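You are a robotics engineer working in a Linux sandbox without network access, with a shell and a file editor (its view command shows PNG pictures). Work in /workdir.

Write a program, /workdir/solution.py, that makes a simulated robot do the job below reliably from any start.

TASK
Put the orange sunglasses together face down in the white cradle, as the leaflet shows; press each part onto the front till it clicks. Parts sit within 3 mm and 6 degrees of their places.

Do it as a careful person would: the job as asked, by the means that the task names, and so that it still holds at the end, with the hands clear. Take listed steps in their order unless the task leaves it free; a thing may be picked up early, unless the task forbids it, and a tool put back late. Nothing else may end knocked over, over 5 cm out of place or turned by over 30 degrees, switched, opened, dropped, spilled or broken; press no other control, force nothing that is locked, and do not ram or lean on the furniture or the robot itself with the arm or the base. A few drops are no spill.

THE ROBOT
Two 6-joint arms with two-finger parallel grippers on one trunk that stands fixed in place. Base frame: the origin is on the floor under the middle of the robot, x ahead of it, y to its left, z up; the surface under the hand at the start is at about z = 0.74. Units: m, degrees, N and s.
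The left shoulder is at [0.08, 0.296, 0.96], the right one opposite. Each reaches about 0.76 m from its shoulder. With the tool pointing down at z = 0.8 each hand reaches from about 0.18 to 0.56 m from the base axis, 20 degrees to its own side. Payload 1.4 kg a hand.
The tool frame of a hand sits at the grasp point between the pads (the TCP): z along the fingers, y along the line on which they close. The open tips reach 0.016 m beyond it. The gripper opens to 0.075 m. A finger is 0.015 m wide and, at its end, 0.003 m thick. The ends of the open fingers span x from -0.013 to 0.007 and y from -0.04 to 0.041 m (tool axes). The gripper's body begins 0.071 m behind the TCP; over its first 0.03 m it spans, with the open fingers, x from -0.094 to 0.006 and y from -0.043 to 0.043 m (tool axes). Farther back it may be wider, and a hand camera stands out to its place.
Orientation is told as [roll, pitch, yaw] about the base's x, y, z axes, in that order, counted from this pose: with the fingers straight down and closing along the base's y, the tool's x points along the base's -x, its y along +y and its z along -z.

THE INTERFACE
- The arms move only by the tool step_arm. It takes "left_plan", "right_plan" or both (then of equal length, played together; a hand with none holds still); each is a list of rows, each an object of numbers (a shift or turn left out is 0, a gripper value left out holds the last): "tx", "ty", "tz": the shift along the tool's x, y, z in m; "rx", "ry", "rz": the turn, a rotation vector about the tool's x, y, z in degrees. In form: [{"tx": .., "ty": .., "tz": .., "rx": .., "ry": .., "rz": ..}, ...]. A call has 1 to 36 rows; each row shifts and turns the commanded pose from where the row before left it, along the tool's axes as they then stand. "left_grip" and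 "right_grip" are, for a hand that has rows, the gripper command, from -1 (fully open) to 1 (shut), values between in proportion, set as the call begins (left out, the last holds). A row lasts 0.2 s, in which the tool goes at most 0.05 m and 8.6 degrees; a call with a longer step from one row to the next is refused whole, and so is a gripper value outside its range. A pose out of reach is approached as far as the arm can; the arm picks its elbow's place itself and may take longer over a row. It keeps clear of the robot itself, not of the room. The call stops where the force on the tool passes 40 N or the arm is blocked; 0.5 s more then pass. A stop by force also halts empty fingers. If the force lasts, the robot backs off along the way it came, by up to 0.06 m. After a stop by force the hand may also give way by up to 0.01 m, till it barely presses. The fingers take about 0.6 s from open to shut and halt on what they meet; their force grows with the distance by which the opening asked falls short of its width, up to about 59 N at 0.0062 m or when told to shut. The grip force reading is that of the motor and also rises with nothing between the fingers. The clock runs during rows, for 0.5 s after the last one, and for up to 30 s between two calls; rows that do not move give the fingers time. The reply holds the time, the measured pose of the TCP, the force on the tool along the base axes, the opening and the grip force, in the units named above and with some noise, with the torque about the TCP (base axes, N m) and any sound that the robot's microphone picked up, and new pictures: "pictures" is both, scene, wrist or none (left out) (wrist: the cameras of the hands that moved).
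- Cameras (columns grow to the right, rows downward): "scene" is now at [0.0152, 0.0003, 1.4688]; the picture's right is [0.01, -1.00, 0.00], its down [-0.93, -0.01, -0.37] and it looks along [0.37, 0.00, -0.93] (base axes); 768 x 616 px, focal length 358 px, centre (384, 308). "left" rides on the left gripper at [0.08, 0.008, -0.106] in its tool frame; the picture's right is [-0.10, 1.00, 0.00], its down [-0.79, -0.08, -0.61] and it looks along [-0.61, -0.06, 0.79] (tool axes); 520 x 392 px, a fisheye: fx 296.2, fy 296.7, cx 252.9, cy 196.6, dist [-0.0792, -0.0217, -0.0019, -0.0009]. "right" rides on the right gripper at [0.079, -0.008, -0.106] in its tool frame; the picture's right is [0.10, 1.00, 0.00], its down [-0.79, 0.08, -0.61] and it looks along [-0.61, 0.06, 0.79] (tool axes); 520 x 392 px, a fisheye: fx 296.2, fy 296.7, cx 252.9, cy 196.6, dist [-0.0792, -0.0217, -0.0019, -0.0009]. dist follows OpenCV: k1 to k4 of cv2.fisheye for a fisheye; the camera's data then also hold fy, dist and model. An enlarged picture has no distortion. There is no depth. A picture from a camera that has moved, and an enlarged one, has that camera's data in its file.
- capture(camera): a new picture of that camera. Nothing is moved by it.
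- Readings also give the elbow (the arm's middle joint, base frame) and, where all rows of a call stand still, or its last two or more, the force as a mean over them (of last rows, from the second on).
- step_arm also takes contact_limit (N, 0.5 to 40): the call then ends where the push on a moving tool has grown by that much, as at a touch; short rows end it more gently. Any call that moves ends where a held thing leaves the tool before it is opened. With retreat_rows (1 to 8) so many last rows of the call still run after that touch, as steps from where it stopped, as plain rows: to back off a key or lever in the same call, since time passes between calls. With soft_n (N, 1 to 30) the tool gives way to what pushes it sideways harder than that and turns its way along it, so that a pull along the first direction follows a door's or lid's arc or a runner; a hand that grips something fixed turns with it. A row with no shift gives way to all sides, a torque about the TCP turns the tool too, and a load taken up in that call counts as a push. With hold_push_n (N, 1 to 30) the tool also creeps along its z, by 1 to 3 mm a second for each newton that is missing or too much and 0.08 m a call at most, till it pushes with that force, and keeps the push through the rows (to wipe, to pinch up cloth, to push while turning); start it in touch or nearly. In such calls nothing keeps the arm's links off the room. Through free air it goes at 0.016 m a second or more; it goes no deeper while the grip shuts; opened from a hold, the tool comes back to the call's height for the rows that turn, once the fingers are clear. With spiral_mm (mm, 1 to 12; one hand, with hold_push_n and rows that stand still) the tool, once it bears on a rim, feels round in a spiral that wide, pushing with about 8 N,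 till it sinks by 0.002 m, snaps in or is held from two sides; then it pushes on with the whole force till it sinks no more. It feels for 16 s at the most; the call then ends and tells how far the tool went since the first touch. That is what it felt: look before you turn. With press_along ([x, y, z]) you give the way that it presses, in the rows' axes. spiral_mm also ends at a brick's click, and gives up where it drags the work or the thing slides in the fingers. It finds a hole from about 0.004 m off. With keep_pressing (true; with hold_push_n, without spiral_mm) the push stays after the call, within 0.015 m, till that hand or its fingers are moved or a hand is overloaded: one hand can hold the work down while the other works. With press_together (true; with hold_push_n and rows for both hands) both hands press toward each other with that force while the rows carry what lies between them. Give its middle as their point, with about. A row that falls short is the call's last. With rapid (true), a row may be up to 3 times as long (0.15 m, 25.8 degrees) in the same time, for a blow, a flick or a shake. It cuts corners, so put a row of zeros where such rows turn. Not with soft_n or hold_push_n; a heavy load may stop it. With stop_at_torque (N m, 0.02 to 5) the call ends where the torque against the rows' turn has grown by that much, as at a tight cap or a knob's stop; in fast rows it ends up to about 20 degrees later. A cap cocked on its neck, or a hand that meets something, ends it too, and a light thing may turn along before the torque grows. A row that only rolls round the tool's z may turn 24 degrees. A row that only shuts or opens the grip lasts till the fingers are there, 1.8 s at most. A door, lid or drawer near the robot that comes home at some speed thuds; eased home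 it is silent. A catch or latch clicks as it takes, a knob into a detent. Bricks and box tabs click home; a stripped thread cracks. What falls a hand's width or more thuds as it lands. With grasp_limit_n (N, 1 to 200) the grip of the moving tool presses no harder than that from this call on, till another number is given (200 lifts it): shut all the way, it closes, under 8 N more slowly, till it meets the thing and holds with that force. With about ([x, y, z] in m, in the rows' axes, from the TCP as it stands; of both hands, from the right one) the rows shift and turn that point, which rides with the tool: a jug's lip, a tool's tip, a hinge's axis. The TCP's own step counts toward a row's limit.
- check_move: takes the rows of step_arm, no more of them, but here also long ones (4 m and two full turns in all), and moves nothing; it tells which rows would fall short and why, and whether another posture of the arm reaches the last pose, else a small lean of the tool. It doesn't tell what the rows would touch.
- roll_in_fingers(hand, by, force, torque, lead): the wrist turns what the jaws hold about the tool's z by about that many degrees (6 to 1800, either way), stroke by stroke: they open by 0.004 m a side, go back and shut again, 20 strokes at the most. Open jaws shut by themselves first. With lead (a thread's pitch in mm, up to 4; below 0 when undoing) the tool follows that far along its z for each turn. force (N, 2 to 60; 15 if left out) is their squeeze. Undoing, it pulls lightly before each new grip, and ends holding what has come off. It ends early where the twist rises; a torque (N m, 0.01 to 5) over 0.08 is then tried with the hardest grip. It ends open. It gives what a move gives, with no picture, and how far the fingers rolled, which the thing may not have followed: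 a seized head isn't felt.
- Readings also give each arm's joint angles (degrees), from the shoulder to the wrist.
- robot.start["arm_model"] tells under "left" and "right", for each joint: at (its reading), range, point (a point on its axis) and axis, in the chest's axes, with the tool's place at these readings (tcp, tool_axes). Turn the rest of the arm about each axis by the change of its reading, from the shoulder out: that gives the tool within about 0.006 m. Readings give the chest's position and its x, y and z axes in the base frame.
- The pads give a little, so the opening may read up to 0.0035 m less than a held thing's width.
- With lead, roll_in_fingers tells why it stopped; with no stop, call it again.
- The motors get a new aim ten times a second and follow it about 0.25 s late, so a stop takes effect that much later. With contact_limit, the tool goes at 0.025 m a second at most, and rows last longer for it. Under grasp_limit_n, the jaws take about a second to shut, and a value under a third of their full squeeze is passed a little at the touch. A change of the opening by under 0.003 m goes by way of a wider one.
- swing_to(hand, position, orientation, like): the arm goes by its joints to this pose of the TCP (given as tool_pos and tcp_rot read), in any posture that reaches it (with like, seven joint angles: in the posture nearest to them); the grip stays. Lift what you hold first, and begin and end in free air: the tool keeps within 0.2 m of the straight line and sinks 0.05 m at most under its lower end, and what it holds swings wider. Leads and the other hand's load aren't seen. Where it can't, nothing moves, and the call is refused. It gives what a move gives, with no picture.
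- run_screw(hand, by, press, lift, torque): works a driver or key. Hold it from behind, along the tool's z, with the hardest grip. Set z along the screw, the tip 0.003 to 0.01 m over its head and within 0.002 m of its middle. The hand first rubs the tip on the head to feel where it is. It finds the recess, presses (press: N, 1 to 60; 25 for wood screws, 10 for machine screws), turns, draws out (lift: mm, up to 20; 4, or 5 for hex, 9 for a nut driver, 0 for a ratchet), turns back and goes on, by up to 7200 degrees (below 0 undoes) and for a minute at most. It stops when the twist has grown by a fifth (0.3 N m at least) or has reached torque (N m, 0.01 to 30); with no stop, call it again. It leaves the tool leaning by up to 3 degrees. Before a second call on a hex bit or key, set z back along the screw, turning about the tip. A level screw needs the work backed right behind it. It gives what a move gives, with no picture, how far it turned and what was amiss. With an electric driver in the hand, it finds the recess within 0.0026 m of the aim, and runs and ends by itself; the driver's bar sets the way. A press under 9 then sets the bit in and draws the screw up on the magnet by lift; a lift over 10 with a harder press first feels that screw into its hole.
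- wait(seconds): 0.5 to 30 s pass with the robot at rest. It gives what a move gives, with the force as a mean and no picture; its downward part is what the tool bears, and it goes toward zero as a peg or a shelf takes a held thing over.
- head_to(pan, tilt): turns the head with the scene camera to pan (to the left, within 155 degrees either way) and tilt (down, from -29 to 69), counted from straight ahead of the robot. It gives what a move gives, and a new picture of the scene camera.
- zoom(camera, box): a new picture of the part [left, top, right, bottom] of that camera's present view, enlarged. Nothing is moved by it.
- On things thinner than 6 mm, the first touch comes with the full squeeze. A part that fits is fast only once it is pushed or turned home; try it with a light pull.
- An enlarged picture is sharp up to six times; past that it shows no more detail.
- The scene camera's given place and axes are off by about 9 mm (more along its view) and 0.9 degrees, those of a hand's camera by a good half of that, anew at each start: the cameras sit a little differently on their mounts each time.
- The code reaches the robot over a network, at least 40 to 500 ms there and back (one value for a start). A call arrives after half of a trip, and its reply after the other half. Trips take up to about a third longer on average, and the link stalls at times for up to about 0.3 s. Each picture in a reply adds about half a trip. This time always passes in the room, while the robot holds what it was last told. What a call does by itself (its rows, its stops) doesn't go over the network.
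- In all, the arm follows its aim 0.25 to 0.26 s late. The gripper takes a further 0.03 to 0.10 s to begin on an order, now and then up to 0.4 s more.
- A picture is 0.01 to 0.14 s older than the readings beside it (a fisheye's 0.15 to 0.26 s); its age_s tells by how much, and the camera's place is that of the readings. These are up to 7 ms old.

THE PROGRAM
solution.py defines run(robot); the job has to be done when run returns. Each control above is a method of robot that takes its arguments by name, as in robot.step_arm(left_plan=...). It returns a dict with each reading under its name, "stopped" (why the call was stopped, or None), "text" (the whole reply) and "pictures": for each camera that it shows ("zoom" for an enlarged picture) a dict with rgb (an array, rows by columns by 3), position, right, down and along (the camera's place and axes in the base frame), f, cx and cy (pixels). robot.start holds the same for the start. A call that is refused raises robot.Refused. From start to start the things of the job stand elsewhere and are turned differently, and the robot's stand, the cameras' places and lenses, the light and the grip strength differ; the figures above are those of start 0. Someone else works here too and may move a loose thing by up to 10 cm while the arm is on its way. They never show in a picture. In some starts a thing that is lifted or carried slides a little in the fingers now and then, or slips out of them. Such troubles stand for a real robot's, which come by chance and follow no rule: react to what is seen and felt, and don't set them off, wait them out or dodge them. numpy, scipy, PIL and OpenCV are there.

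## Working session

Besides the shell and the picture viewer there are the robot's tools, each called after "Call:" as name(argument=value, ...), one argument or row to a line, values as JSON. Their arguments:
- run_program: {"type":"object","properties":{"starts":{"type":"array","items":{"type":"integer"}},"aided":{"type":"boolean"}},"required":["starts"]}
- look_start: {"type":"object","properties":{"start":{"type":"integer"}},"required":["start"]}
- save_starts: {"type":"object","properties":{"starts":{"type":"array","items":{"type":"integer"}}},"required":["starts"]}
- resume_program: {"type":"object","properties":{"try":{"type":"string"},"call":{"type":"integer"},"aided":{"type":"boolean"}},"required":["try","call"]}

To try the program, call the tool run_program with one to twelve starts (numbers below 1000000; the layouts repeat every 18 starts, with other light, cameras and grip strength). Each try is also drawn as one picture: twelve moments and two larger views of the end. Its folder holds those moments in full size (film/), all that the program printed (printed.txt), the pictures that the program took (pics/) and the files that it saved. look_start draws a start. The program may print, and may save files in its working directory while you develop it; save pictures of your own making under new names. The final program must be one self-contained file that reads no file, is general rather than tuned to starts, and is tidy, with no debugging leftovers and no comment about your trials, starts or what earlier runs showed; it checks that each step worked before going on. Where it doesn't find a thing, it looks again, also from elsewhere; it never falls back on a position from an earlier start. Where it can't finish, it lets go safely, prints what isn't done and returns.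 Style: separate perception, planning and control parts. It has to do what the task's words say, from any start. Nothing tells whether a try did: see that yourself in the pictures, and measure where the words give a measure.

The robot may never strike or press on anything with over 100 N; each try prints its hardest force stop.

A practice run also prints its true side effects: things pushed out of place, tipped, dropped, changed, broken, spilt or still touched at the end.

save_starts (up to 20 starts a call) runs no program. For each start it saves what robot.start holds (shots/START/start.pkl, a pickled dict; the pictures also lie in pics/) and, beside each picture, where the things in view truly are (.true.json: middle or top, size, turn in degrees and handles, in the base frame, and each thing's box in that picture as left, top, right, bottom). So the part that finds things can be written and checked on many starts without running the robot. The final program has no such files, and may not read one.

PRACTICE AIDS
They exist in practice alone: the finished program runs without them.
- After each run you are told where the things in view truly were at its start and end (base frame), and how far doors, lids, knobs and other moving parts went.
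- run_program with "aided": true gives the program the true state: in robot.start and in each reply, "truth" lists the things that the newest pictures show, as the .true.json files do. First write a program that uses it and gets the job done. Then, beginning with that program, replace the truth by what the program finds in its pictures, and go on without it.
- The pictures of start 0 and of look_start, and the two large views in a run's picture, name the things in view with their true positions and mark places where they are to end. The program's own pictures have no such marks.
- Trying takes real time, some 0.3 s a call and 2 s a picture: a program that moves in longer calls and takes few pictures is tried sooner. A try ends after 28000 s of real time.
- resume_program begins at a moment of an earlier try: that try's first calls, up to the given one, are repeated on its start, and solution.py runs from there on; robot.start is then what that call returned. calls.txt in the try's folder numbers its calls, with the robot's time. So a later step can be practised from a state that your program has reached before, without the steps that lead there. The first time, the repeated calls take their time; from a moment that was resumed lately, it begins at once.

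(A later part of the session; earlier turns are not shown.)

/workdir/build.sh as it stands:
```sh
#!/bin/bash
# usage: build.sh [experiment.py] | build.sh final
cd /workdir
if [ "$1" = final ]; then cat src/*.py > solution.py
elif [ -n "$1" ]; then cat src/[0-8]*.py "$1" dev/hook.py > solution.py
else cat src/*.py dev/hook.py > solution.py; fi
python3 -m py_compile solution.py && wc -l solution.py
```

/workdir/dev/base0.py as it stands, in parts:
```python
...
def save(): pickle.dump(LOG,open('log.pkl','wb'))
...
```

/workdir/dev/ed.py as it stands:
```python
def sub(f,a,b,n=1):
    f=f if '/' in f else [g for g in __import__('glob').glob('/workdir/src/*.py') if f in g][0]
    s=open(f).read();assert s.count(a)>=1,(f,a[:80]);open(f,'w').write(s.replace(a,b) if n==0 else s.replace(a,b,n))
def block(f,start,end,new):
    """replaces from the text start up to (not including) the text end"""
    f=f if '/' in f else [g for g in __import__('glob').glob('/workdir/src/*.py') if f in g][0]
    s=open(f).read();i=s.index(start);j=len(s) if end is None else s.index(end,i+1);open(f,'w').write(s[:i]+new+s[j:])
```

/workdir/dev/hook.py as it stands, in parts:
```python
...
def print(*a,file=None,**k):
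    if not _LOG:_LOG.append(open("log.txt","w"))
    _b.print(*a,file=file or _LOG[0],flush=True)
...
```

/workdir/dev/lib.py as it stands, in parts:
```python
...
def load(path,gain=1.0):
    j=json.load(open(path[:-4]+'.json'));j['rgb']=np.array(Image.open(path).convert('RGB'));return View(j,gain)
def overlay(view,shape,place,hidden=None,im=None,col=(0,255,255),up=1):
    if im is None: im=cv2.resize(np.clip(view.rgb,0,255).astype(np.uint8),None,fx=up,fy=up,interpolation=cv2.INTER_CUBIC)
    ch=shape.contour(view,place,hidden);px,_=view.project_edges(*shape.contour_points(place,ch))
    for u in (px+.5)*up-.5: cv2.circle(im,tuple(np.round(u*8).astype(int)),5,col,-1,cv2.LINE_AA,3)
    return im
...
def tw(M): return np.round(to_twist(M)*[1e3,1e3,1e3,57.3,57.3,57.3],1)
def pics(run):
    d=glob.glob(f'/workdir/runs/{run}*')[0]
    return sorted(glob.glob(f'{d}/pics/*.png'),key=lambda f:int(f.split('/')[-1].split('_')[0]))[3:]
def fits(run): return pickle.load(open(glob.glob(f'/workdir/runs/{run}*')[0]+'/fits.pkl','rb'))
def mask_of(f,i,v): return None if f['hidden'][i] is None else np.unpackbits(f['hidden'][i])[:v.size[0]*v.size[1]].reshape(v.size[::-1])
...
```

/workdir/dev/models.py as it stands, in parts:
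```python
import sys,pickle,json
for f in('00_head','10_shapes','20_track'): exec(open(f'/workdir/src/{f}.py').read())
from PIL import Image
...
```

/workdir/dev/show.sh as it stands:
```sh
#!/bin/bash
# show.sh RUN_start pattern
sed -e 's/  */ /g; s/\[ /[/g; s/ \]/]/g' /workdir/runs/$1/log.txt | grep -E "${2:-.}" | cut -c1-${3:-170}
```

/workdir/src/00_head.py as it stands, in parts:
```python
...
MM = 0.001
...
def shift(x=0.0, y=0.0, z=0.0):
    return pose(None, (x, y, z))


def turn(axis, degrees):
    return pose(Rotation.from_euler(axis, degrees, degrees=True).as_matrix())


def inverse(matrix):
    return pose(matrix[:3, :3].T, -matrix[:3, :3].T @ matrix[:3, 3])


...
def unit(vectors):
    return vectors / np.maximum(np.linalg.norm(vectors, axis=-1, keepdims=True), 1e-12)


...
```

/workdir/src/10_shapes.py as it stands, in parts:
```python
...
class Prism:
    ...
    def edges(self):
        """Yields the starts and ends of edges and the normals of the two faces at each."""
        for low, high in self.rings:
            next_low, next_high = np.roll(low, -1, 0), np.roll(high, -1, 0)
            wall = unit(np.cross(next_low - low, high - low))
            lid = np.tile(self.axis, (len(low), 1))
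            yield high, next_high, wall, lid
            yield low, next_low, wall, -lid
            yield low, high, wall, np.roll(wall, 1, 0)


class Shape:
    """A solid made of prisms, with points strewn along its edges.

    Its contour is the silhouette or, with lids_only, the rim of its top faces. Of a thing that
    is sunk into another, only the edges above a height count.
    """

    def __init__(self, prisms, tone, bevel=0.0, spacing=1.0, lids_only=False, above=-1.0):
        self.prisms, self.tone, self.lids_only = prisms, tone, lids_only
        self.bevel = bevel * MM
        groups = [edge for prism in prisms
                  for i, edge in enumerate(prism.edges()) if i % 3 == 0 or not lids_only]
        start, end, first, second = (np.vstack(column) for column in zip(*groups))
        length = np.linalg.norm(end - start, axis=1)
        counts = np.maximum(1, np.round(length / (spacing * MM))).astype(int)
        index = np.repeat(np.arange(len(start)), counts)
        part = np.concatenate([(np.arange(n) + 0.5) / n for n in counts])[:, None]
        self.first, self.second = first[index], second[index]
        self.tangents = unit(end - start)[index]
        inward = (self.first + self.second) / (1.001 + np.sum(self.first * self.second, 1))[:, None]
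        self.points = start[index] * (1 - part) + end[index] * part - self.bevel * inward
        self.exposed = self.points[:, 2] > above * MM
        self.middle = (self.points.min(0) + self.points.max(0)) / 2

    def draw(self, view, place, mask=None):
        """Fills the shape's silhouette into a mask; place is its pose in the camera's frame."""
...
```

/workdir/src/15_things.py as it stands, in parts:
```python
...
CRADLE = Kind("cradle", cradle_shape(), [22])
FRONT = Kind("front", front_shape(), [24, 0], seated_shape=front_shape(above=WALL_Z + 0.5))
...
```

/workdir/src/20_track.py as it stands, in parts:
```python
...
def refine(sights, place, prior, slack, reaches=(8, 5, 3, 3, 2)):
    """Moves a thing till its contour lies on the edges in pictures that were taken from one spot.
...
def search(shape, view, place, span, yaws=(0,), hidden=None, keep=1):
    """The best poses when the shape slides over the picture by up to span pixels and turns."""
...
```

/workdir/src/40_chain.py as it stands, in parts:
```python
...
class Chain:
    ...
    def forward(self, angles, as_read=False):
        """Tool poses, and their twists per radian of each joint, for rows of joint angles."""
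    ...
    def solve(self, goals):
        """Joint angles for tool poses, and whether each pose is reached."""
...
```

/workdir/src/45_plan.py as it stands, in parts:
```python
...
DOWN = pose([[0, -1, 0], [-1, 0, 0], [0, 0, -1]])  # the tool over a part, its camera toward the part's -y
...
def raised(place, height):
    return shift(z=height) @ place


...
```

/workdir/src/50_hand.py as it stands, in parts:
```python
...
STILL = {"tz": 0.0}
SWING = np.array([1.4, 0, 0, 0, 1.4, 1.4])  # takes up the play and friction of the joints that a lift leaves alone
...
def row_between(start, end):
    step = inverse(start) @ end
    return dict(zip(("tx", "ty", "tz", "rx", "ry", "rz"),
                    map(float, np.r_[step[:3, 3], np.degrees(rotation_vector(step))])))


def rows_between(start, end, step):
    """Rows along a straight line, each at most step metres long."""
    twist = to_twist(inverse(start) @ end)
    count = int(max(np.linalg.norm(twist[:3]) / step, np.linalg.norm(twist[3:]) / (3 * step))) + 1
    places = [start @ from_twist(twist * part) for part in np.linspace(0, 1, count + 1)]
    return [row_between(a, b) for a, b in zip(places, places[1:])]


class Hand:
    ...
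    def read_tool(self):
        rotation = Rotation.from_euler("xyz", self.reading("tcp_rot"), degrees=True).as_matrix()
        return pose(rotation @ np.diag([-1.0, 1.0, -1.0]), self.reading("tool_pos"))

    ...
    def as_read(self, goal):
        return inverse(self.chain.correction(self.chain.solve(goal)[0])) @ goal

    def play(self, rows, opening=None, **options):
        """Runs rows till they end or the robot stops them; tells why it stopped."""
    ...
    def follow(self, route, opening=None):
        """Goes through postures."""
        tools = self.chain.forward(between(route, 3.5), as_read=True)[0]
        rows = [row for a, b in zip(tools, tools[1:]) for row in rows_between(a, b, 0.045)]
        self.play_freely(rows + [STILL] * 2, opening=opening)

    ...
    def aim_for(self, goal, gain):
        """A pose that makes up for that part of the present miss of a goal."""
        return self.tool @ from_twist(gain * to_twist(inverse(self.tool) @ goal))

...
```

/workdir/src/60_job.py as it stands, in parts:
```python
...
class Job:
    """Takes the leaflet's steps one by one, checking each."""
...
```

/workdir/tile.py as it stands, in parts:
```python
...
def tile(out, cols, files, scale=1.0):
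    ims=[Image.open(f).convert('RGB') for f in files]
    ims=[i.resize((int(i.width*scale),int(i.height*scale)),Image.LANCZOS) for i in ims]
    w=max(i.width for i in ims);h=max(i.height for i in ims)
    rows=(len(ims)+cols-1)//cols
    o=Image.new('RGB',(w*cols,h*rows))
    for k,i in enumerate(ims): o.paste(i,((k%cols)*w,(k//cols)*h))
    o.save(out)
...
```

View /workdir/pics/t1.png

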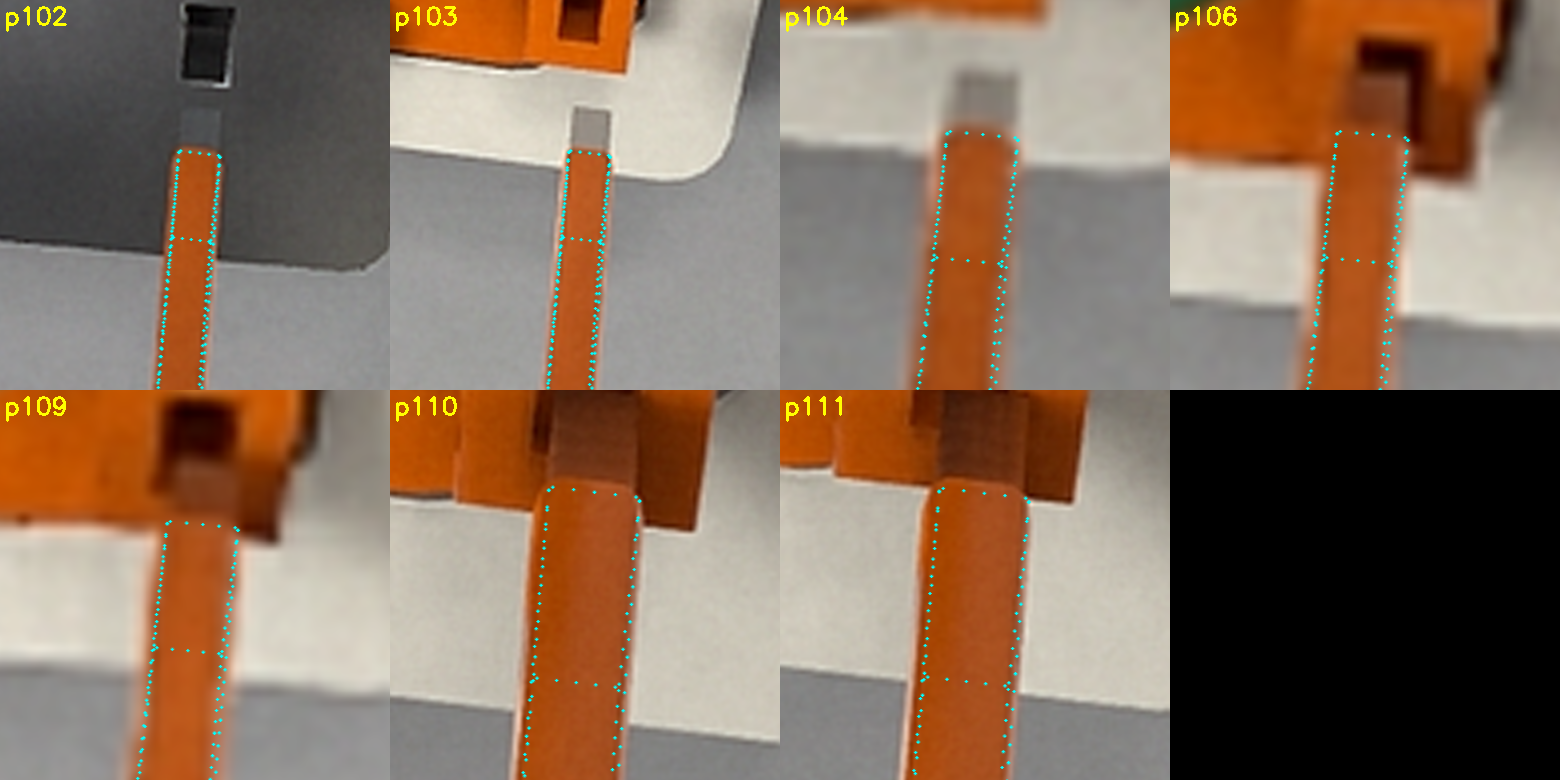

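```bash
cd /workdir && for r in 016_start0 017_start0 017_start2 017_start4 017_start5; do echo "#### $r"; dev/show.sh $r '==|down|press|spiral|finger|elbow|END|held' 130 | sed -e 's/^\[[0-9]* f[0-9]* //'; done
```

```text
#### 016_start0
#### 017_start0
p17] == front left lean 5
p21] held 0.0211 0.98 [-0.1 0.5 -0.3 0. 0.1 -0.1] [-0. -0.2 -0.2 0.1 -0.2 -0.1]
p27] elbow 58.2
p27] down [-0.3 -0.3 0.9 -0.2 0. -0.2] [-1.1, -0.7, 5.2]
p32] == right lens left lean 10
p36] held 0.0398 0.79 [0.1 -1.3 0.6 -1.2 -0.3 -0.7] [0.3 -0.2 0.8 -1.4 -0.6 -0.7]
p41] elbow 59.9
p41] down [-0. -0.4 2.3 -0.2 0.1 0.1] [-0.6, -0.2, 4.8]
p41] finger 5 [0.3 -1.4 1.2 0. 0.1 -0.2] [-5.6, 3.0, 7.5] 1
p45] == left lens left lean 0
p49] held 0.0398 0.93 [0.2 0.2 0.1 -0. -0.3 0.6] [0.6 -0.2 -0.3 0. -0.3 0.1]
p56] elbow 64.3
p56] down [-0.1 -1.4 0.4 -0.3 0. -0.] [-1.4, 0.1, 3.4]
p56] finger 5 [0.1 -0.7 1.6 0.1 0.1 -0.1] [2.3, -2.8, 9.3] 1
p61] == nose pad right lean 15
p65] held 0.0122 0.94 [-0.2 -0.7 -0.5 0.4 0.1 -1.] [-0.2 -1.7 -0.1 0.3 0.1 -1.]
p73] elbow 30.6
p73] down [-0.8 1.4 8.4 0.6 0.3 -0.2] [-0.6, 1.5, 0.8]
p74] press 5 [-1.1 1.8 0.8 0.7 0.5 0.] [3.3, 4.2, 8.5] 0
p74] press 12 [-1.4 2.3 -0.4 0.8 0.6 0.] [-2.2, -1.5, 12.7] 0
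p74] press 18 [-1.9 2.4 -2. 0.8 0.8 0.3] [0.7, 0.3, 19.5] 0
 note('spiral', off(), hand.reply['text'].split('first touch')[-1][:30], hand.reply['stopped'][28:70], hand.clicks)
END frame front [0.46, 0.05, 0.769] -90.0 0
END sun lens [0.457, 0.016, 0.767] -90.0 0
END sun lens [0.457, 0.085, 0.767] -88.0 0
END nose pad [0.462, 0.053, 0.779] -89.0 2
END brow bar [0.561, 0.12, 0.746] 107.0 0
END temple arm [0.478, -0.18, 0.82] -94.0 0
END temple arm [0.474, -0.24, 0.82] -94.0 0
#### 017_start2
p17] == front left lean 10
p21] held 0.0212 0.94 [0.7 0.2 0.8 -0.1 0.1 -0.3] [-0. 0.2 0.9 0. 0.4 0.]
p27] elbow 60.7
p27] down [-0.9 -0.9 1.6 -0.3 -0. 0.1] [0.2, -0.9, 7.3]
p32] == right lens left lean 15
p36] held 0.0399 0.84 [0.9 0.3 0.9 0.4 -0.2 0.6] [0.9 -0.1 1.2 0.5 -0.2 0.6]
p44] elbow 54.0
p44] down [-1.1 -0.1 2.9 -0.4 -0.1 0.] [2.5, -1.1, 8.6]
p44] finger 5 [-0.4 -0.7 -0.1 0. -0.1 0.1] [-6.1, 4.7, 6.3] 1
p48] == left lens left lean 0
p52] held 0.0399 0.93 [0.1 0.2 0.1 0.3 -0.4 0.5] [0.4 -0.1 -0.1 0.5 -0.3 0.1]
p60] elbow 55.9
p60] down [-0.2 0.1 0.4 -0.2 0. 0.1] [3.2, -1.3, 6.2]
p60] finger 5 [-0.4 -0.9 1.3 -0.2 0.2 -0.1] [-0.5, 0.0, 7.8] 1
p64] == nose pad right lean 15
p68] held 0.0122 0.91 [-0. 0.8 0.4 0.1 -0.1 -0.1] [-0. 1. -0.1 0.1 -0.1 -0.1]
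p72] elbow 60.5
p72] down [-0.4 0.1 2.6 0.2 0.2 0.1] [2.9, 2.4, 6.6]
p73] press 5 [-0.7 0.9 1.4 0.3 0.3 0.1] [-1.0, 0.3, 7.2] 0
p73] press 12 [-1.1 1.2 -4.9 0.4 0.3 0.2] [0.5, 1.6, 15.0] 1
p78] == brow bar right lean 20
p82] held 0.0082 1.0 [-0.5 -0. 0.8 0. 0.2 -0.] [-0.2 -0. 1.2 0. 0.3 -0.]
p89] elbow 55.5
p89] down [0.2 -0.8 4.5 -0. 0. -0.2] [0.0, 1.4, 5.6]
p90] press 5 [-0.1 -0.8 4.2 -0. 0. -0.2] [-1.9, -0.4, 7.3] 0
p90] press 12 [-0.8 -1.3 2.8 0.1 0.2 -0.1] [-7.0, -3.9, 10.8] 0
p90] press 18 [-1.5 -0.8 1. -0. 0.6 -0.1] [-0.9, -1.0, 20.4] 0
p91] spiral [-0. 1.7 -3.7 1.1 4.7 0.9] : [0.0007, -0.0028, -0.0063]
c ): it sank and bears again, or is held fro 1
p97] == left temple right lean 30
p102] held 0.0043 1.0 [0.2 1.5 2.2 -0. -0.1 0.] [0.2 -4.1 1.4 -0.6 -0.1 0.]
p109] elbow 53.8
p109] down [0.2 0.1 10.2 0.1 -0.2 0.3] [1.5, 2.1, 8.2]
p110] press 5 [-0.9 2. 10.2 0.5 0. 0.3] [2.3, 3.4, 9.0] 0
 note('spiral', off(), hand.reply['text'].split('first touch')[-1][:30], hand.reply['stopped'][28:70], hand.clicks)
END frame front [0.46, 0.001, 0.77] -89.0 1
END sun lens [0.458, -0.034, 0.768] -88.0 1
END sun lens [0.457, 0.035, 0.767] -89.0 1
END nose pad [0.462, 0.001, 0.774] -89.0 1
END brow bar [0.483, 0.001, 0.774] 91.0 1
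END temple arm [0.466, 0.069, 0.845] -91.0 3
END temple arm [0.529, -0.214, 0.82] -97.0 0
#### 017_start4
p17] == front left lean 0
p21] held 0.0213 0.98 [-0.4 0.1 0.1 -0.1 0.1 0.2] [-0. -0.1 0.3 0.1 0.1 0.1]
p27] elbow 78.2
p27] down [-0.2 -1.5 1.7 -0.2 -0.1 0.1] [4.8, -2.1, 7.2]
p32] == right lens left lean 0
p36] held 0.0398 0.81 [0.8 0.6 -0.4 0. 0.1 -0.2] [0.3 0. -0.9 -0. -0.1 -0.2]
p42] elbow 76.6
p42] down [-0.9 -1.6 2.4 -0.1 -0.1 0.1] [-0.2, -1.2, 4.1]
p42] finger 5 [0.4 -0.5 -1.9 0. -0. -0.2] [-2.6, 0.8, 6.9] 1
p46] == left lens left lean 0
p50] held 0.0398 0.87 [-0.3 0.9 -0.3 0.5 -0.2 1.2] [0.5 0. -1. 0.5 -0.2 1.2]
p56] elbow 91.6
p56] down [-0.6 -1.7 2.4 -0.1 0.1 0.1] [1.4, -0.6, 7.6]
p56] finger 5 [1.1 -0.2 -0.4 0.1 0.1 0.] [1.6, -2.4, 7.8] 1
p60] == nose pad right lean 25
p64] held 0.0121 0.99 [-0.2 -0.1 -1.1 0.1 -0. -0.3] [-0.2 0.1 -1.6 -0.2 -0. -0.3]
p69] elbow 53.8
p69] down [0.8 -1.2 4.3 0. -0.1 0.] [-1.7, -2.9, 2.7]
p70] press 5 [-1.6 0.6 3. 0.5 0.4 0.2] [-0.9, -1.1, 1.6] 0
p70] press 12 [-0.5 0.3 -3.3 0.6 0.2 0.2] [-0.5, 0.7, 13.4] 1
END frame front [0.408, 0.101, 0.771] -93.0 2
END sun lens [0.403, 0.066, 0.769] 88.0 2
END sun lens [0.406, 0.135, 0.768] -92.0 2
END nose pad [0.41, 0.1, 0.775] -90.0 2
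END brow bar [0.547, 0.054, 0.746] 73.0 0
END temple arm [0.48, -0.109, 0.82] -84.0 0
END temple arm [0.487, -0.169, 0.82] -84.0 0
#### 017_start5
p17] == front left lean 0
p21] held 0.0213 1.0 [0. -0.1 0.3 0. 0.2 -0.] [-0. -1. 0.3 0.1 0.2 -0.1]
p27] elbow 76.0
p27] down [-0.6 -0.8 1.9 -0.2 -0. 0.1] [0.8, -0.5, 4.7]
p32] == right lens left lean 0
p36] held 0.04 0.96 [1.1 1.7 0.3 0.8 -0.4 0.4] [1.4 0. 0.4 1. -0.9 0.2]
p43] elbow 66.4
p43] down [-0.3 -0.2 1.8 -0.1 0.2 -0.1] [-2.0, 0.6, 5.9]
p43] finger 5 [0.1 0.3 0.7 0.2 0.2 0.1] [-4.8, 3.6, 7.5] 1
p47] == left lens left lean 0
p51] held 0.04 0.72 [1.4 0.2 1.2 0.8 -0.5 0.8] [1.9 0.1 0.9 0.3 -0.7 0.7]
p56] elbow 88.0
p56] down [-1. -0.5 1.5 0.1 0.1 0.2] [0.1, -0.7, 4.4]
p56] finger 5 [0.2 -0.7 1.2 0.1 -0. -0.1] [-0.6, -0.6, 8.9] 1
p60] == nose pad right lean 5
p64] held 0.012 0.91 [-0. 0.4 -0.3 0.2 -0.1 -0.2] [-0. -0.2 0.6 0.1 -0.1 -0.2]
p70] elbow 28.4
p70] down [1.6 -1.4 3.3 -0.3 -0. 0.4] [4.8, 3.5, 4.6]
p71] press 5 [1.3 -1.6 3.1 -0.5 0.2 0.4] [2.3, 3.1, 6.0] 0
p71] press 12 [0.2 -2.7 0.8 -0.6 0.6 0.6] [2.0, 1.1, 14.6] 0
p71] press 18 [-0.8 -3.5 -0.1 -0.8 1. 0.5] [1.9, 0.3, 21.0] 0
p72] spiral [0.9 0. -3. 1.5 3.9 -0.] : [0.0019, -0.0024, -0.0052]
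c ): it sank and bears again, or is held fro 1
p78] == brow bar right lean 20
p82] held 0.008 1.0 [0.5 0.1 -0.5 0. 0.4 0.2] [0.3 0.1 -1.1 0. 0.6 0.2]
p87] elbow 53.4
p87] down [-0. 0.6 3.7 -0. 0.1 -0.1] [-3.5, -1.2, 1.5]
p88] press 5 [0.3 0.3 -1.3 0. 0.1 -0.1] [-0.9, -0.5, 7.2] 1
p94] == left temple right lean 40
p99] held 0.0045 1.0 [-0.4 -1.5 -2.6 -0. 0.4 0.] [-0.4 -4.1 -2.7 -0.6 0.4 0.]
p107] elbow 57.7
p107] down [0.1 2.2 10.1 0.4 0. 0.2] [0.1, 1.9, 6.6]
p108] press 5 [-1.2 3.2 10. 0.7 0.2 0.2] [-0.2, 0.4, 5.4] 0
 note('spiral', off(), hand.reply['text'].split('first touch')[-1][:30], hand.reply['stopped'][28:70], hand.clicks)
END frame front [0.41, 0.051, 0.77] -89.0 1
END sun lens [0.407, 0.016, 0.768] 92.0 1
END sun lens [0.407, 0.085, 0.767] 90.0 1
END nose pad [0.412, 0.051, 0.774] -89.0 1
END brow bar [0.433, 0.051, 0.774] -90.0 1
END temple arm [0.419, 0.119, 0.845] -91.0 2
END temple arm [0.414, -0.195, 0.82] -60.0 0sed: can't read /workdir/runs/016_start0/log.txt: No such file or directory
```

```bash
cd /workdir && cat > dev/exp4.py <<'E'
def run(robot):
    job=Job(robot)
    for hand in job.hands: hand.follow([hand.angles, job.parks[hand]])
    def swoop(hand,aim,rise,swing,step=0.004):
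        top = hand.as_read(raised(aim, rise))
        angles = hand.chain.solve(raised(aim, rise))[0]
        here, aside = hand.chain.forward(np.vstack([angles, angles + swing]), as_read=True)[0]
        aside = top @ inverse(here) @ aside
        over = raised(hand.read_tool, max(0.0, top[2, 3] - hand.read_tool[2, 3]))
        hand.play(rows_between(hand.read_tool, over, 0.012) + rows_between(over, aside, 0.02) + [STILL]
                         + rows_between(aside, top, 0.02) + [STILL]
                         + rows_between(top, hand.as_read(aim), step) + [STILL] * 2)
    L,R=job.hands
    # the swoop is relative to the reading, so repeat it with aim = present pose + dz
    for hand,x,y,head,lean in ((L,.45,.05,-90,5),(L,.41,.1,-90,0),(R,.45,.0,-90,15),(R,.42,.06,-90,30),(R,.44,.05,0,20)):
        goal=shift(x,y,.93)@turn('z',head)@DOWN@turn('y',-lean)
        goal[2,3]=0.775+0.13*(1) if False else 0.84
        a,ok=hand.chain.solve(goal)
        for h in job.hands:
            if h is not hand and np.abs(h.angles-job.parks[h]).max()>5:
                up=h.chain.solve(raised(h.tool,.12))[0][0];h.follow([h.angles,up,job.parks[h]])
        hand.follow([hand.angles,hand.chain.solve(raised(goal,.1))[0][0],a[0]])
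        print('posture',hand.side,ok,np.round(a[0],1))
        for name,sw in (('base',SWING),('all+',np.array([1.4,-1,1.4,-1.4,1.4,1.4])),('all-',np.array([1.4,-1,-1.4,1.4,1.4,1.4]))):
            for var in ('sametop','samelen','cont'):
                out=[]
                for rep in range(2):
                    for k in range(2): swoop(hand,hand.tool if k else hand.aim_for(goal,1.),.0199,sw)
                    t0=hand.tool;a0=hand.angles
                    if var=='sametop': swoop(hand,raised(t0,-.004),.0239,sw)
                    elif var=='samelen': swoop(hand,raised(t0,-.004),.0199,sw)
                    else: hand.play([row_between(t0,raised(t0,-.004))]+[STILL]*2)
                    ideal=hand.chain.solve(raised(t0,-.004))[0][0]-hand.chain.solve(t0)[0][0]
                    out.append(f"{np.round((hand.tool-t0)[:3,3]*1e3,1)} {np.round(hand.angles-a0-ideal,1)}")
                print(name,var,*out)
E
./build.sh dev/exp4.py
```

```text
1526 solution.py
```

Call:
run_program(
  starts=[0],
)

```text
start 0: the program ran to its end; ended at 867 s after 280 calls; force stops 0; side effects: none; picture: runs/018_start0/film.png
truly, at the start (base frame, m): frame front middle [0.533, 0.283, 0.771], turned -83.0 degrees; sun lens middle [0.328, 0.321, 0.766], turned -62.0 degrees; sun lens middle [0.371, 0.242, 0.766], turned -62.0 degrees; nose pad middle [0.365, -0.057, 0.746], turned 61.0 degrees; brow bar middle [0.561, 0.12, 0.746], turned 107.0 degrees; temple arm middle [0.478, -0.18, 0.82], turned -94.0 degrees; temple arm middle [0.474, -0.24, 0.82], turned -94.0 degrees; lens holder middle [0.349, 0.281, 0.752], turned -62.0 degrees; frame rest middle [0.53, 0.283, 0.752], turned -83.0 degrees; temple holder middle [0.485, -0.21, 0.75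], turned -94.0 degrees
truly, at the end (base frame, m): frame front middle [0.533, 0.283, 0.771], turned -83.0 degrees; sun lens middle [0.328, 0.321, 0.766], turned -62.0 degrees; sun lens middle [0.371, 0.242, 0.766], turned -62.0 degrees; nose pad middle [0.365, -0.057, 0.746], turned 61.0 degrees; brow bar middle [0.561, 0.12, 0.746], turned 107.0 degrees; temple arm middle [0.478, -0.18, 0.82], turned -94.0 degrees; temple arm middle [0.474, -0.24, 0.82], turned -94.0 degrees; lens holder middle [0.349, 0.281, 0.752], turned -62.0 degrees; frame rest middle [0.53, 0.283, 0.752], turned -83.0 degrees; temple holder middle [0.485, -0.21, 0.75], turned -94.0 degrees; leaflet middle [0.752, -0.045, 0.873], turned -89.0 degrees; head block middle [0.417, 0.8, 0.766], turned -90.0 degrees; temple bar middle [0.485, 0.78, 0.748], turned -90.0 degrees; tier beam middle [0.362, 0.879, 0.752], turned -90.0 degrees
```

```bash
cd /workdir; dev/show.sh 018_start0
```

```text
posture left [True] [30.8 53.6 57.7 64.4 92.6 30.7]
base sametop [0.3 0.2 -4.1] [0. -0.2 0.3 -0.3 -0.1 0.] [-0.1 -0.1 -4.6] [0. 0.1 -0.1 0.1 0. 0.2]
base samelen [-0.4 -0. -4.] [0. -0.2 0.4 -0.1 0. -0.1] [0.1 -0.2 -4.3] [0. -0.1 0.2 -0.2 0. 0.]
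base cont [1.1 -0.2 -4.2] [0. 0.2 -0.3 0.1 0. 0.] [0. -0. -4.5] [0. 0. 0. -0. 0. 0.]
all+ sametop [0.8 0.1 -4.4] [0.1 0.3 -0.5 0.3 0.2 -0.1] [1. -1.2 -3.8] [0. -0.1 0.2 -0.4 -0.2 0.]
all+ samelen [0.7 -0.5 -3.7] [0. 0.2 -0.5 0.3 0.2 0.2] [0.4 0. -2.7] [-0.1 -0.3 0.2 -0.1 -0.2 -0.2]
all+ cont [1. -0.6 -4.6] [0. 0.3 -0.4 0.1 0. 0.] [-0.1 -0.1 -3.4] [0. -0.1 -0.1 0.1 0. 0.]
all- sametop [0.1 0. -4.9] [0. 0.1 -0.1 -0. 0.2 0.2] [-0.2 0.1 -4.2] [0.1 -0.2 0.3 -0.3 0.1 0.1]
all- samelen [0.7 0.2 -4.5] [0. 0.1 -0.2 0.1 0. 0.] [0.1 -0.1 -3.5] [0. 0.2 -0.5 0.4 0. 0.]
all- cont [0.4 -0.2 -3.1] [0.1 -0.2 0. -0. 0. 0.] [0.1 -0.3 -3.4] [0. -0.1 0. -0. 0. 0.]
posture left [True] [26.9 43.1 77.4 59.5 90. 26.9]
base sametop [-0.1 -0.2 -3.4] [0.1 -0.3 0.3 -0.2 0.2 -0.1] [-1.5 0.4 -4.] [0. -0.6 0.9 -0.7 -0. 0.1]
base samelen [0.3 -0.3 -4.5] [0.1 0. 0.1 -0.3 0.3 0.] [-0.1 -1. -4.4] [0. 0.1 -0. -0.1 -0.2 0.]
base cont [-0.2 0. -3.8] [0. 0.1 -0.1 0. 0. 0.] [-0.6 0.4 -4.8] [-0.1 0. 0.2 -0.1 0. 0.]
all+ sametop [0.4 0. -4.] [-0.2 0.1 -0.2 0.1 -0.3 -0.1] [-0.9 0.2 -4.5] [0. -0.1 0.3 -0.2 -0. -0.1]
all+ samelen [0.4 0.1 -4.1] [-0.1 0.2 -0.3 0.3 -0.1 -0.1] [-0.7 -0.1 -3.3] [0. -0.2 0.2 -0.1 -0.1 0.]
all+ cont [-0.2 -0.3 -4.] [0.1 0.1 -0.1 0.1 0. 0.] [0.3 0.3 -3.7] [0. 0. 0.1 -0.1 0. 0.]
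all- sametop [0.2 0.6 -4.4] [0. 0.1 -0. 0. 0.1 -0.1] [0.3 0.4 -4.4] [0. -0.1 0.1 -0.3 0.1 0.]
all- samelen [-0.4 0.1 -4.9] [0. 0.1 0.1 0. 0.1 0.] [-0.4 -0.4 -4.4] [0.1 -0.2 0.3 -0.4 -0. -0.1]
all- cont [0.2 0. -4.1] [0. 0.1 -0.1 0. -0. 0.] [-0.1 -0.1 -3.8] [0. 0. -0. 0. 0. 0.]
posture right [True] [37.6 51.6 61.2 55.2 99.1 36.7]
base sametop [0.3 0.7 -4.2] [-0. 0.2 -0.4 0.3 0.1 -0.] [0.3 -0.2 -2.9] [-0. -0.1 -0.1 0.1 0. -0.]
base samelen [-0. -0. -3.2] [0.1 0.2 -0.7 0.5 0.2 -0.] [-0.2 0.1 -5.] [-0.1 0.1 0. 0.1 -0.3 -0.]
base cont [-1.2 -0.5 -4.4] [-0. -0.2 0.5 -0.1 -0.2 -0.] [-0. 0.5 -3.3] [-0. -0.1 0. -0. 0.1 -0.]
all+ sametop [-0.4 -0.7 -3.5] [-0.1 0.1 -0.2 0.4 -0.1 -0.] [0.2 -0.4 -3.9] [-0.1 0. -0.1 0.1 -0.1 0.1]
all+ samelen [-0. -0.6 -4.2] [-0.1 -0.4 0.6 -0.5 -0.2 -0.3] [-0.2 0. -4.3] [-0. 0. 0.1 -0.1 0. -0.2]
all+ cont [-0.1 0.6 -4.1] [0.1 0. -0.1 -0. 0. -0.] [0.7 -0.3 -4.1] [-0.1 0.1 -0.2 -0. 0. -0.1]
all- sametop [0. -0.5 -3.6] [-0. -0.3 0.6 -0.5 0.1 -0.1] [0.2 -0.2 -4.6] [-0.1 -0.2 0.6 -0.5 -0.2 -0.]
all- samelen [-0.8 0.3 -3.1] [-0. -0.1 0. 0.2 -0.2 0.1] [-0.2 -0.1 -4.7] [0.1 0. 0.1 -0.1 0.2 -0.]
all- cont [0.9 0.4 -3.5] [-0. 0.1 -0.4 0.2 0. -0.] [0.2 0.7 -4.3] [-0. 0. -0.1 -0.1 -0. -0.]
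posture right [True] [48.8 45.8 73.8 39.6 112.1 44.7]
base sametop [0.3 -0.2 -3.] [-0. -0.4 0.3 -0.4 0.1 -0.] [-0.2 0.5 -3.9] [0.1 -0.2 0.4 -0.3 0.1 0.3]
base samelen [0.4 0.5 -3.9] [-0. 0. 0.1 -0.1 0.1 -0.] [-1.1 -1. -5.] [-0. -0.2 0.3 0.1 0.1 -0.]
base cont [0.3 0.4 -3.4] [-0. -0.1 0.2 -0.2 -0. -0.] [0. 0.1 -3.9] [-0. -0.1 0. 0. -0. -0.]
all+ sametop [0.3 0.7 -3.3] [0.1 0. -0.1 0. -0. -0.] [0.4 0.1 -3.7] [-0. -0.2 0.3 -0.5 0.1 -0.1]
all+ samelen [-0.4 -0.5 -3.9] [-0.1 -0.3 0.4 -0.2 -0.2 -0.2] [-0.2 0.5 -3.8] [0.1 0.1 -0.4 0.4 0.2 0.2]
all+ cont [-0.6 -0.2 -5.1] [-0. 0. 0.2 -0.1 -0. 0.1] [0.2 0.1 -2.9] [-0. 0. -0.2 0.1 -0. -0.]
all- sametop [0.5 -0.1 -4.5] [-0. 0. 0.1 -0.3 0.1 0.1] [-0.4 -0.1 -4.3] [0.1 -0.2 0.5 -0.6 0.1 -0.]
all- samelen [0.2 0.4 -3.6] [-0. 0.1 -0.4 0.2 -0.2 -0.] [-0.7 -0.4 -4.6] [-0. -0.3 0.7 -0.6 -0.1 -0.]
all- cont [-0.2 0.1 -3.2] [-0. 0. -0.2 0.1 -0. -0.] [-0. 0.2 -3.1] [-0. -0.1 0.1 -0.1 -0. -0.]
posture right [True] [41.3 55.6 54.1 56.8 75.1 -46.9]
base sametop [1. 0.7 -1.5] [0. 0.3 -0.9 0.6 0.1 0.] [0.6 0.9 -1.8] [0. -0.1 -0.3 0.1 -0.1 0.]
base samelen [-0.8 -0.2 -4.8] [0. -0.2 0.6 -0.4 0. 0.2] [-0.3 0.1 -4.7] [0.1 -0. 0.2 -0.2 0.2 0.]
base cont [-0.4 0.3 -3.6] [0. -0.1 0.2 -0.1 0. 0.] [0.5 0.2 -3.5] [0. -0.1 -0. -0. 0. 0.1]
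all+ sametop [-0.6 -0.3 -3.8] [0. -0.1 0.1 0.1 0. 0.] [-0.1 -0.4 -4.4] [0. 0. -0. 0.1 0.1 0.]
all+ samelen [0.3 -0. -4.2] [-0.2 0.1 -0.3 0.3 -0.4 -0.1] [-0.7 0. -4.4] [0. 0.2 -0.3 0.4 0. -0.1]
all+ cont [-0.2 -0.3 -5.3] [0. 0. 0.3 -0.2 0. 0.] [-0.5 -0.5 -4.4] [0. -0.1 0.3 -0.2 0. 0.]
all- sametop [0.1 0.4 -4.5] [-0.1 0. -0. -0. -0.2 -0.1] [0.4 -0.8 -4.2] [-0.1 -0.2 0.2 -0. -0.2 -0.1]
all- samelen [0.4 -0.2 -3.1] [-0.1 -0.1 -0. 0.1 0. 0.] [-0. 0.3 -3.1] [0. -0.2 0.2 -0.1 -0.1 0.]
all- cont [0.5 0.2 -3.7] [0. 0. -0.2 0.1 0. 0.] [0.7 -0. -3.1] [0. 0. -0.3 0.2 0. 0.]
```

```bash
cd /workdir && for r in 017_start0 017_start2 017_start4 017_start5; do echo "#### $r"; dev/show.sh $r 'play|part|cradle' 130 ; done; python3 - <<'E'
import re
for r in ('017_start2',):
    prev=0;rows=0;gap=0;n=0
    for l in open(f'/workdir/runs/{r}/trace.txt'):
        m=re.search(r"_plan': (\d+).* t ([\d.]+)",l)
        if m: rows+=int(m[1])*.2+.5;n+=1;t=float(m[2])
    print(r,n,rows,t)
E
```

```text
#### 017_start0
[18 f6 p9] cradle (457.5,52.0,762.0 yaw -89.9 tilt 0.0)
[22 f10 p12] cradle (457.4,52.0,762.0 yaw -89.9 tilt 0.1) [-0.3 0.2 0.2 0.5 -1.7 1.5 4.4 -3.6]
[27 f14 p15] cradle (457.6,51.9,762.3 yaw -89.8 tilt 0.3) [0.5 -0.1 -0.2 -2. 1.8 -2.5 -8. -2.]
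[57 f33 p29] part 0.79 [-0.1 -1.5 2. -0.5 -0.6 -0.3]
[89 f52 p42] play 0.75 [-0.3 0.3 0. 0. -0. 0.2]
[90 f53 p43] part 1.0 [0.6 1.3 -1.9 -0.5 -0.2 -0.2]
[125 f75 p57] play 0.74 [-0.1 -0.5 0. 0. 0. -0.]
[126 f76 p58] part 1.0 [0.1 0.6 -2.2 -0.5 -0.2 1.4]
#### 017_start2
[18 f6 p9] cradle (453.1,-7.4,762.0 yaw -90.5 tilt 0.0)
[22 f10 p12] cradle (453.1,-7.4,762.0 yaw -90.5 tilt 0.2) [-0.1 0.2 0.3 0.9 1.9 0.4 -0.3 -0.7]
[28 f14 p15] cradle (453.0,-7.1,762.1 yaw -90.5 tilt 0.2) [0.5 0.2 0.3 1.9 1.3 -4. 7. -5.9]
[59 f33 p29] part 0.78 [-2.1 -1.7 0.5 -2.2 0.8 0.3]
[101 f58 p45] play 0.9 [0.6 -0.4 0. 0. -0. 0.1]
[102 f59 p46] part 1.0 [-0.9 1.1 -2.3 -0.3 0.3 1.2]
[141 f83 p61] play 0.83 [0.6 -0.4 0. 0. 0. 0.2]
[142 f84 p62] part 1.0 [-1.7 0.8 -2.7 -0.3 -0. -0.3]
[173 f100 p75] play 0.82 [0.1 -0.7 0. 0. -0. -0.1]
[174 f101 p76] part 0.84 [-0.9 -0.4 -4.3 0.9 -0.2 0.6]
[212 f123 p93] play 0.85 [0.6 -0.6 0. 0. -0. 0.]
[213 f124 p94] part 0.64 [0.8 2.1 1. 9.7 -2.2 0.6]
#### 017_start4
[18 f6 p9] cradle (400.8,104.4,762.0 yaw -89.5 tilt 0.0)
[22 f10 p12] cradle (400.8,104.4,762.2 yaw -89.6 tilt 0.1) [0.4 -0. -0.1 -1. -0.6 -1.6 -6.3 1.2]
[27 f14 p15] cradle (401.0,104.1,762.7 yaw -89.4 tilt 0.5) [0.3 -0.1 -0.1 -2.9 0.1 -1.7 -16.8 5.2]
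[58 f33 p29] part 0.84 [-0.3 -1.4 2.1 -5.3 -0.7 0.3]
[95 f54 p43] play 0.91 [-0.9 -1.9 -0. -0. -0. 0.5]
[96 f55 p44] part 1.0 [0.7 0.4 -1.2 -3.2 -0. 0.5]
[130 f75 p57] play 0.79 [-0.2 -0.6 0. -0. -0. -0.6]
[131 f76 p58] part 1.0 [-0.4 0.7 -1.4 -0.8 -0.8 -0.3]
[163 f94 p72] play 0.84 [-0.6 -2. 0. -0. -0. -1.9]
[164 f95 p73] part 0.95 [-1.5 1.3 -2. -1.8 -1.7 1.7]
#### 017_start5
[18 f6 p9] cradle (404.8,58.5,762.0 yaw -89.2 tilt 0.0)
[22 f10 p12] cradle (404.9,58.4,762.1 yaw -89.1 tilt 0.1) [0.1 0.2 0.1 -0.8 -1. 1.3 -2.9 4.9]
[27 f14 p15] cradle (404.7,58.2,762.1 yaw -89.2 tilt 0.4) [-0.6 0.2 0.5 2.2 -1.9 0.9 8.5 11.]
[58 f33 p29] part 0.73 [-0.6 -1.2 1.8 -0.4 0.6 0.5]
[94 f56 p44] play 0.83 [-0.7 -0.6 0. 0. -0. -0.2]
[95 f57 p45] part 1.0 [0.8 0.8 -2.4 -0.5 0.1 1.8]
[129 f75 p57] play 0.86 [-0.7 -0.1 0. 0. -0. -0.1]
[130 f76 p58] part 1.0 [0.1 1. -2.3 -0.2 -0.1 -1.1]
[167 f96 p74] play 0.75 [0.8 0.1 0. 0. -0. 0.2]
[168 f97 p75] part 0.8 [-0.7 -1.1 -3.6 0.1 -0.7 0.7]
[201 f116 p90] play 0.85 [1. -0.2 0. 0. -0. 0.2]
[202 f117 p91] part 0.54 [-10.5 3.4 11.2 7.1 -0.4 -0.2]
017_start2 135 418.0999999999999 565.9
```

```bash
cd /workdir && python3 - <<'E'
from PIL import Image
ims=[Image.open(f'/workdir/runs/017_start{s}/fit_033.jpg') for s in (0,2,4,5)]
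print([i.size for i in ims])
o=Image.new('RGB',(1560,1100))
for k,i in enumerate(ims):
    i=i.resize((780,780),Image.LANCZOS).crop((0,115,780,665));o.paste(i,(k%2*780,k//2*550))
o.save('pics/t1.png')
E
```

```text
[(520, 520), (520, 520), (520, 520), (520, 520)]
```

View /workdir/pics/t1.png

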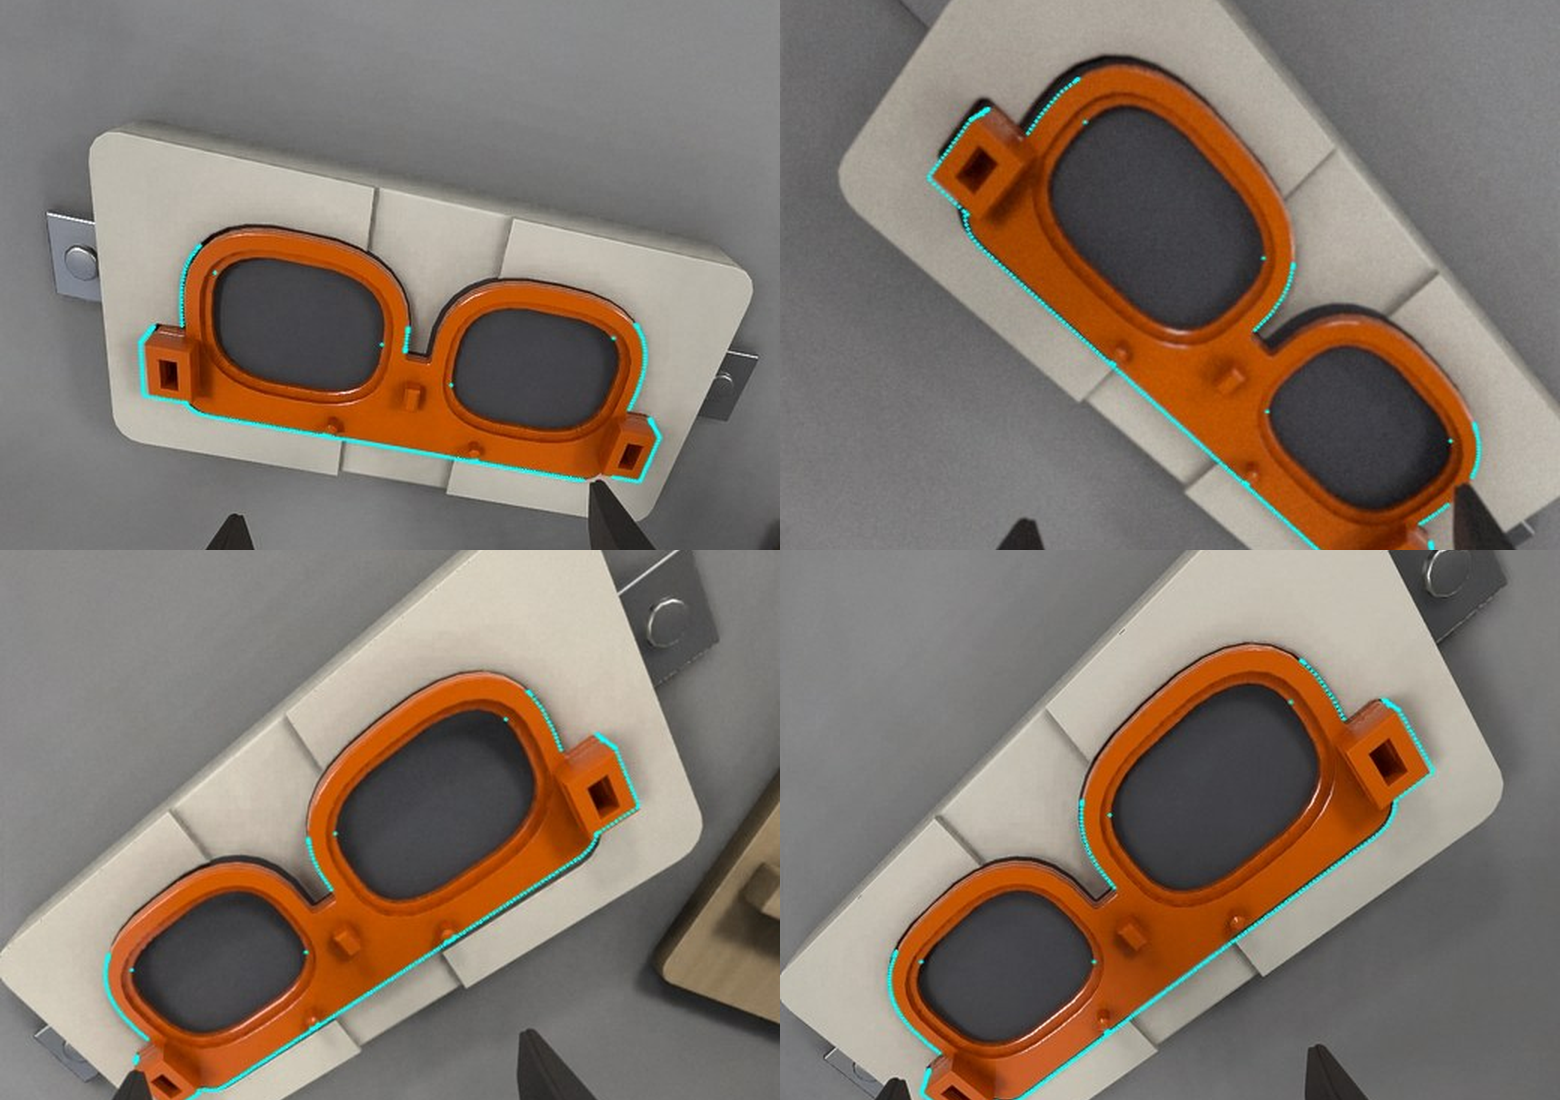

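```bash
cd /workdir && python3 - <<'E'
exec(open('dev/ed.py').read())
sub('10_shapes','''        """Yields the starts and ends of edges and the normals of the two faces at each."""
        for low, high in self.rings:
            next_low, next_high = np.roll(low, -1, 0), np.roll(high, -1, 0)
            wall = unit(np.cross(next_low - low, high - low))
            lid = np.tile(self.axis, (len(low), 1))
            yield high, next_high, wall, lid
            yield low, next_low, wall, -lid
            yield low, high, wall, np.roll(wall, 1, 0)
''','''        """Yields the edges' starts and ends, the normals of their two faces, and if they bound a hole."""
        for number, (low, high) in enumerate(self.rings):
            next_low, next_high = np.roll(low, -1, 0), np.roll(high, -1, 0)
            wall = unit(np.cross(next_low - low, high - low))
            lid, inner = np.tile(self.axis, (len(low), 1)), np.full(len(low), number > 0)
            yield high, next_high, wall, lid, inner
            yield low, next_low, wall, -lid, inner
            yield low, high, wall, np.roll(wall, 1, 0), inner
''')
sub('10_shapes','start, end, first, second = (np.vstack(column) for column in zip(*groups))','start, end, first, second, inner = (np.concatenate(column) for column in zip(*groups))')
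sub('10_shapes','self.exposed = self.points[:, 2] > above * MM','self.exposed = inner[index] | (self.points[:, 2] > above * MM)')
sub('10_shapes','is sunk into another, only the edges above a height count.','is sunk into another, the outer edges count only above a height.')
E
cat > dev/t5.py <<'E'
exec(open('/workdir/dev/lib.py').read())
out=[]
for s in (0,2,4,5):
    run=f'017_start{s}';P=pics(run);F=fits(run)
    f=F[32];v=load(P[int(f['tags'][0][1:])],f['gain'][0]);h=mask_of(f,0,v)
    fr=F[33];v2=load(P[int(fr['tags'][0][1:])],fr['gain'][0]);h2=mask_of(fr,0,v2)
    for vv,hh in ((v,h),(v2,h2)):
        place=f['place']
        for it in range(2):
            front=refine([(FRONT.seated_shape,vv,hh)],place if it==0 else front.place,place,(.01,.01,.004,.05,.05,.2),(8,5,3,2,2))
            hw=FRONT.shape.draw(vv,front.place,hh.copy())
            walls=refine([(CRADLE.shape,vv,hw)],place,place,(.01,.01,.004,.05,.05,.2),(3,2,2))
        flat3=refine([(FRONT.seated_shape,vv,hh)],walls.place,walls.place,(.003,.003,1e-5,1e-4,1e-4,.05),(8,5,3,2,2))
        print(s,tw(inverse(walls.place)@front.place),round(front.support,2),np.round(front.swells*1e3,2),'walls',tw(inverse(place)@walls.place),round(walls.support,2),'flat',tw(inverse(walls.place)@flat3.place),round(flat3.support,2))
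    im=overlay(v2,FRONT.seated_shape,front.place,h2,up=1.5);im=overlay(v2,CRADLE.shape,walls.place,hw,im=im,col=(255,0,255),up=1.5)
    out.append(im[115:665])
Image.fromarray(np.vstack([np.hstack(out[:2]),np.hstack(out[2:])])).save('pics/t1.png')
E
python3 dev/t5.py
```

```text
0 [-0.5 -0.5  1.2 -1.7  0.1  0.2] 0.91 [-0.02] walls [-0.   0.  -0.1 -0.1 -0.  -0. ] 0.99 flat [-0.5 -0.2  0.  -0.   0.   0.1] 0.87
0 [-0.5 -0.5  1.2 -1.7  0.1  0.2] 0.89 [-0.02] walls [ 0.3  0.4 -0.2  0.1 -0.1 -0.1] 1.0 flat [-0.5 -0.2 -0.  -0.   0.   0.1] 0.87
2 [-1.6 -0.5  1.7 -2.   0.6  0.1] 0.91 [0.02] walls [-0. -0. -0. -0.  0.  0.] 0.99 flat [-1.7 -0.1  0.  -0.   0.  -0.1] 0.81
2 [-1.6 -0.7  1.8 -1.5  0.6  0.1] 0.86 [0.03] walls [-0.6 -1.  -1.4 -0.4  0.1 -0. ] 0.99 flat [-2.  -0.1  0.  -0.   0.  -0. ] 0.68
4 [-0.4 -1.2  2.9 -5.8 -0.3  0.2] 0.94 [0.06] walls [ 0.  0. -0. -0.  0.  0.] 0.99 flat [-0.1 -0.5  0.  -0.  -0.   0.2] 0.67
4 [-0.3 -1.4  2.9 -7.3 -0.2  0.2] 0.94 [-0.05] walls [ 0.   0.1 -0.1 -0.1 -0.   0. ] 0.99 flat [ 0.  -1.1  0.  -0.   0.   0.7] 0.59
5 [-0.6 -0.5  1.  -0.7  0.1  0.1] 0.87 [0.06] walls [ 0.   0.  -0.1 -0.  -0.  -0. ] 0.99 flat [-0.4 -0.1  0.   0.   0.   0.1] 0.8
5 [-0.6 -0.5  1.2 -0.7  0.2  0.1] 0.83 [0.08] walls [ 0.2 -0.2 -0.2 -0.  -0.   0.3] 1.0 flat [-0.4 -0.2  0.   0.   0.   0.1] 0.82
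```

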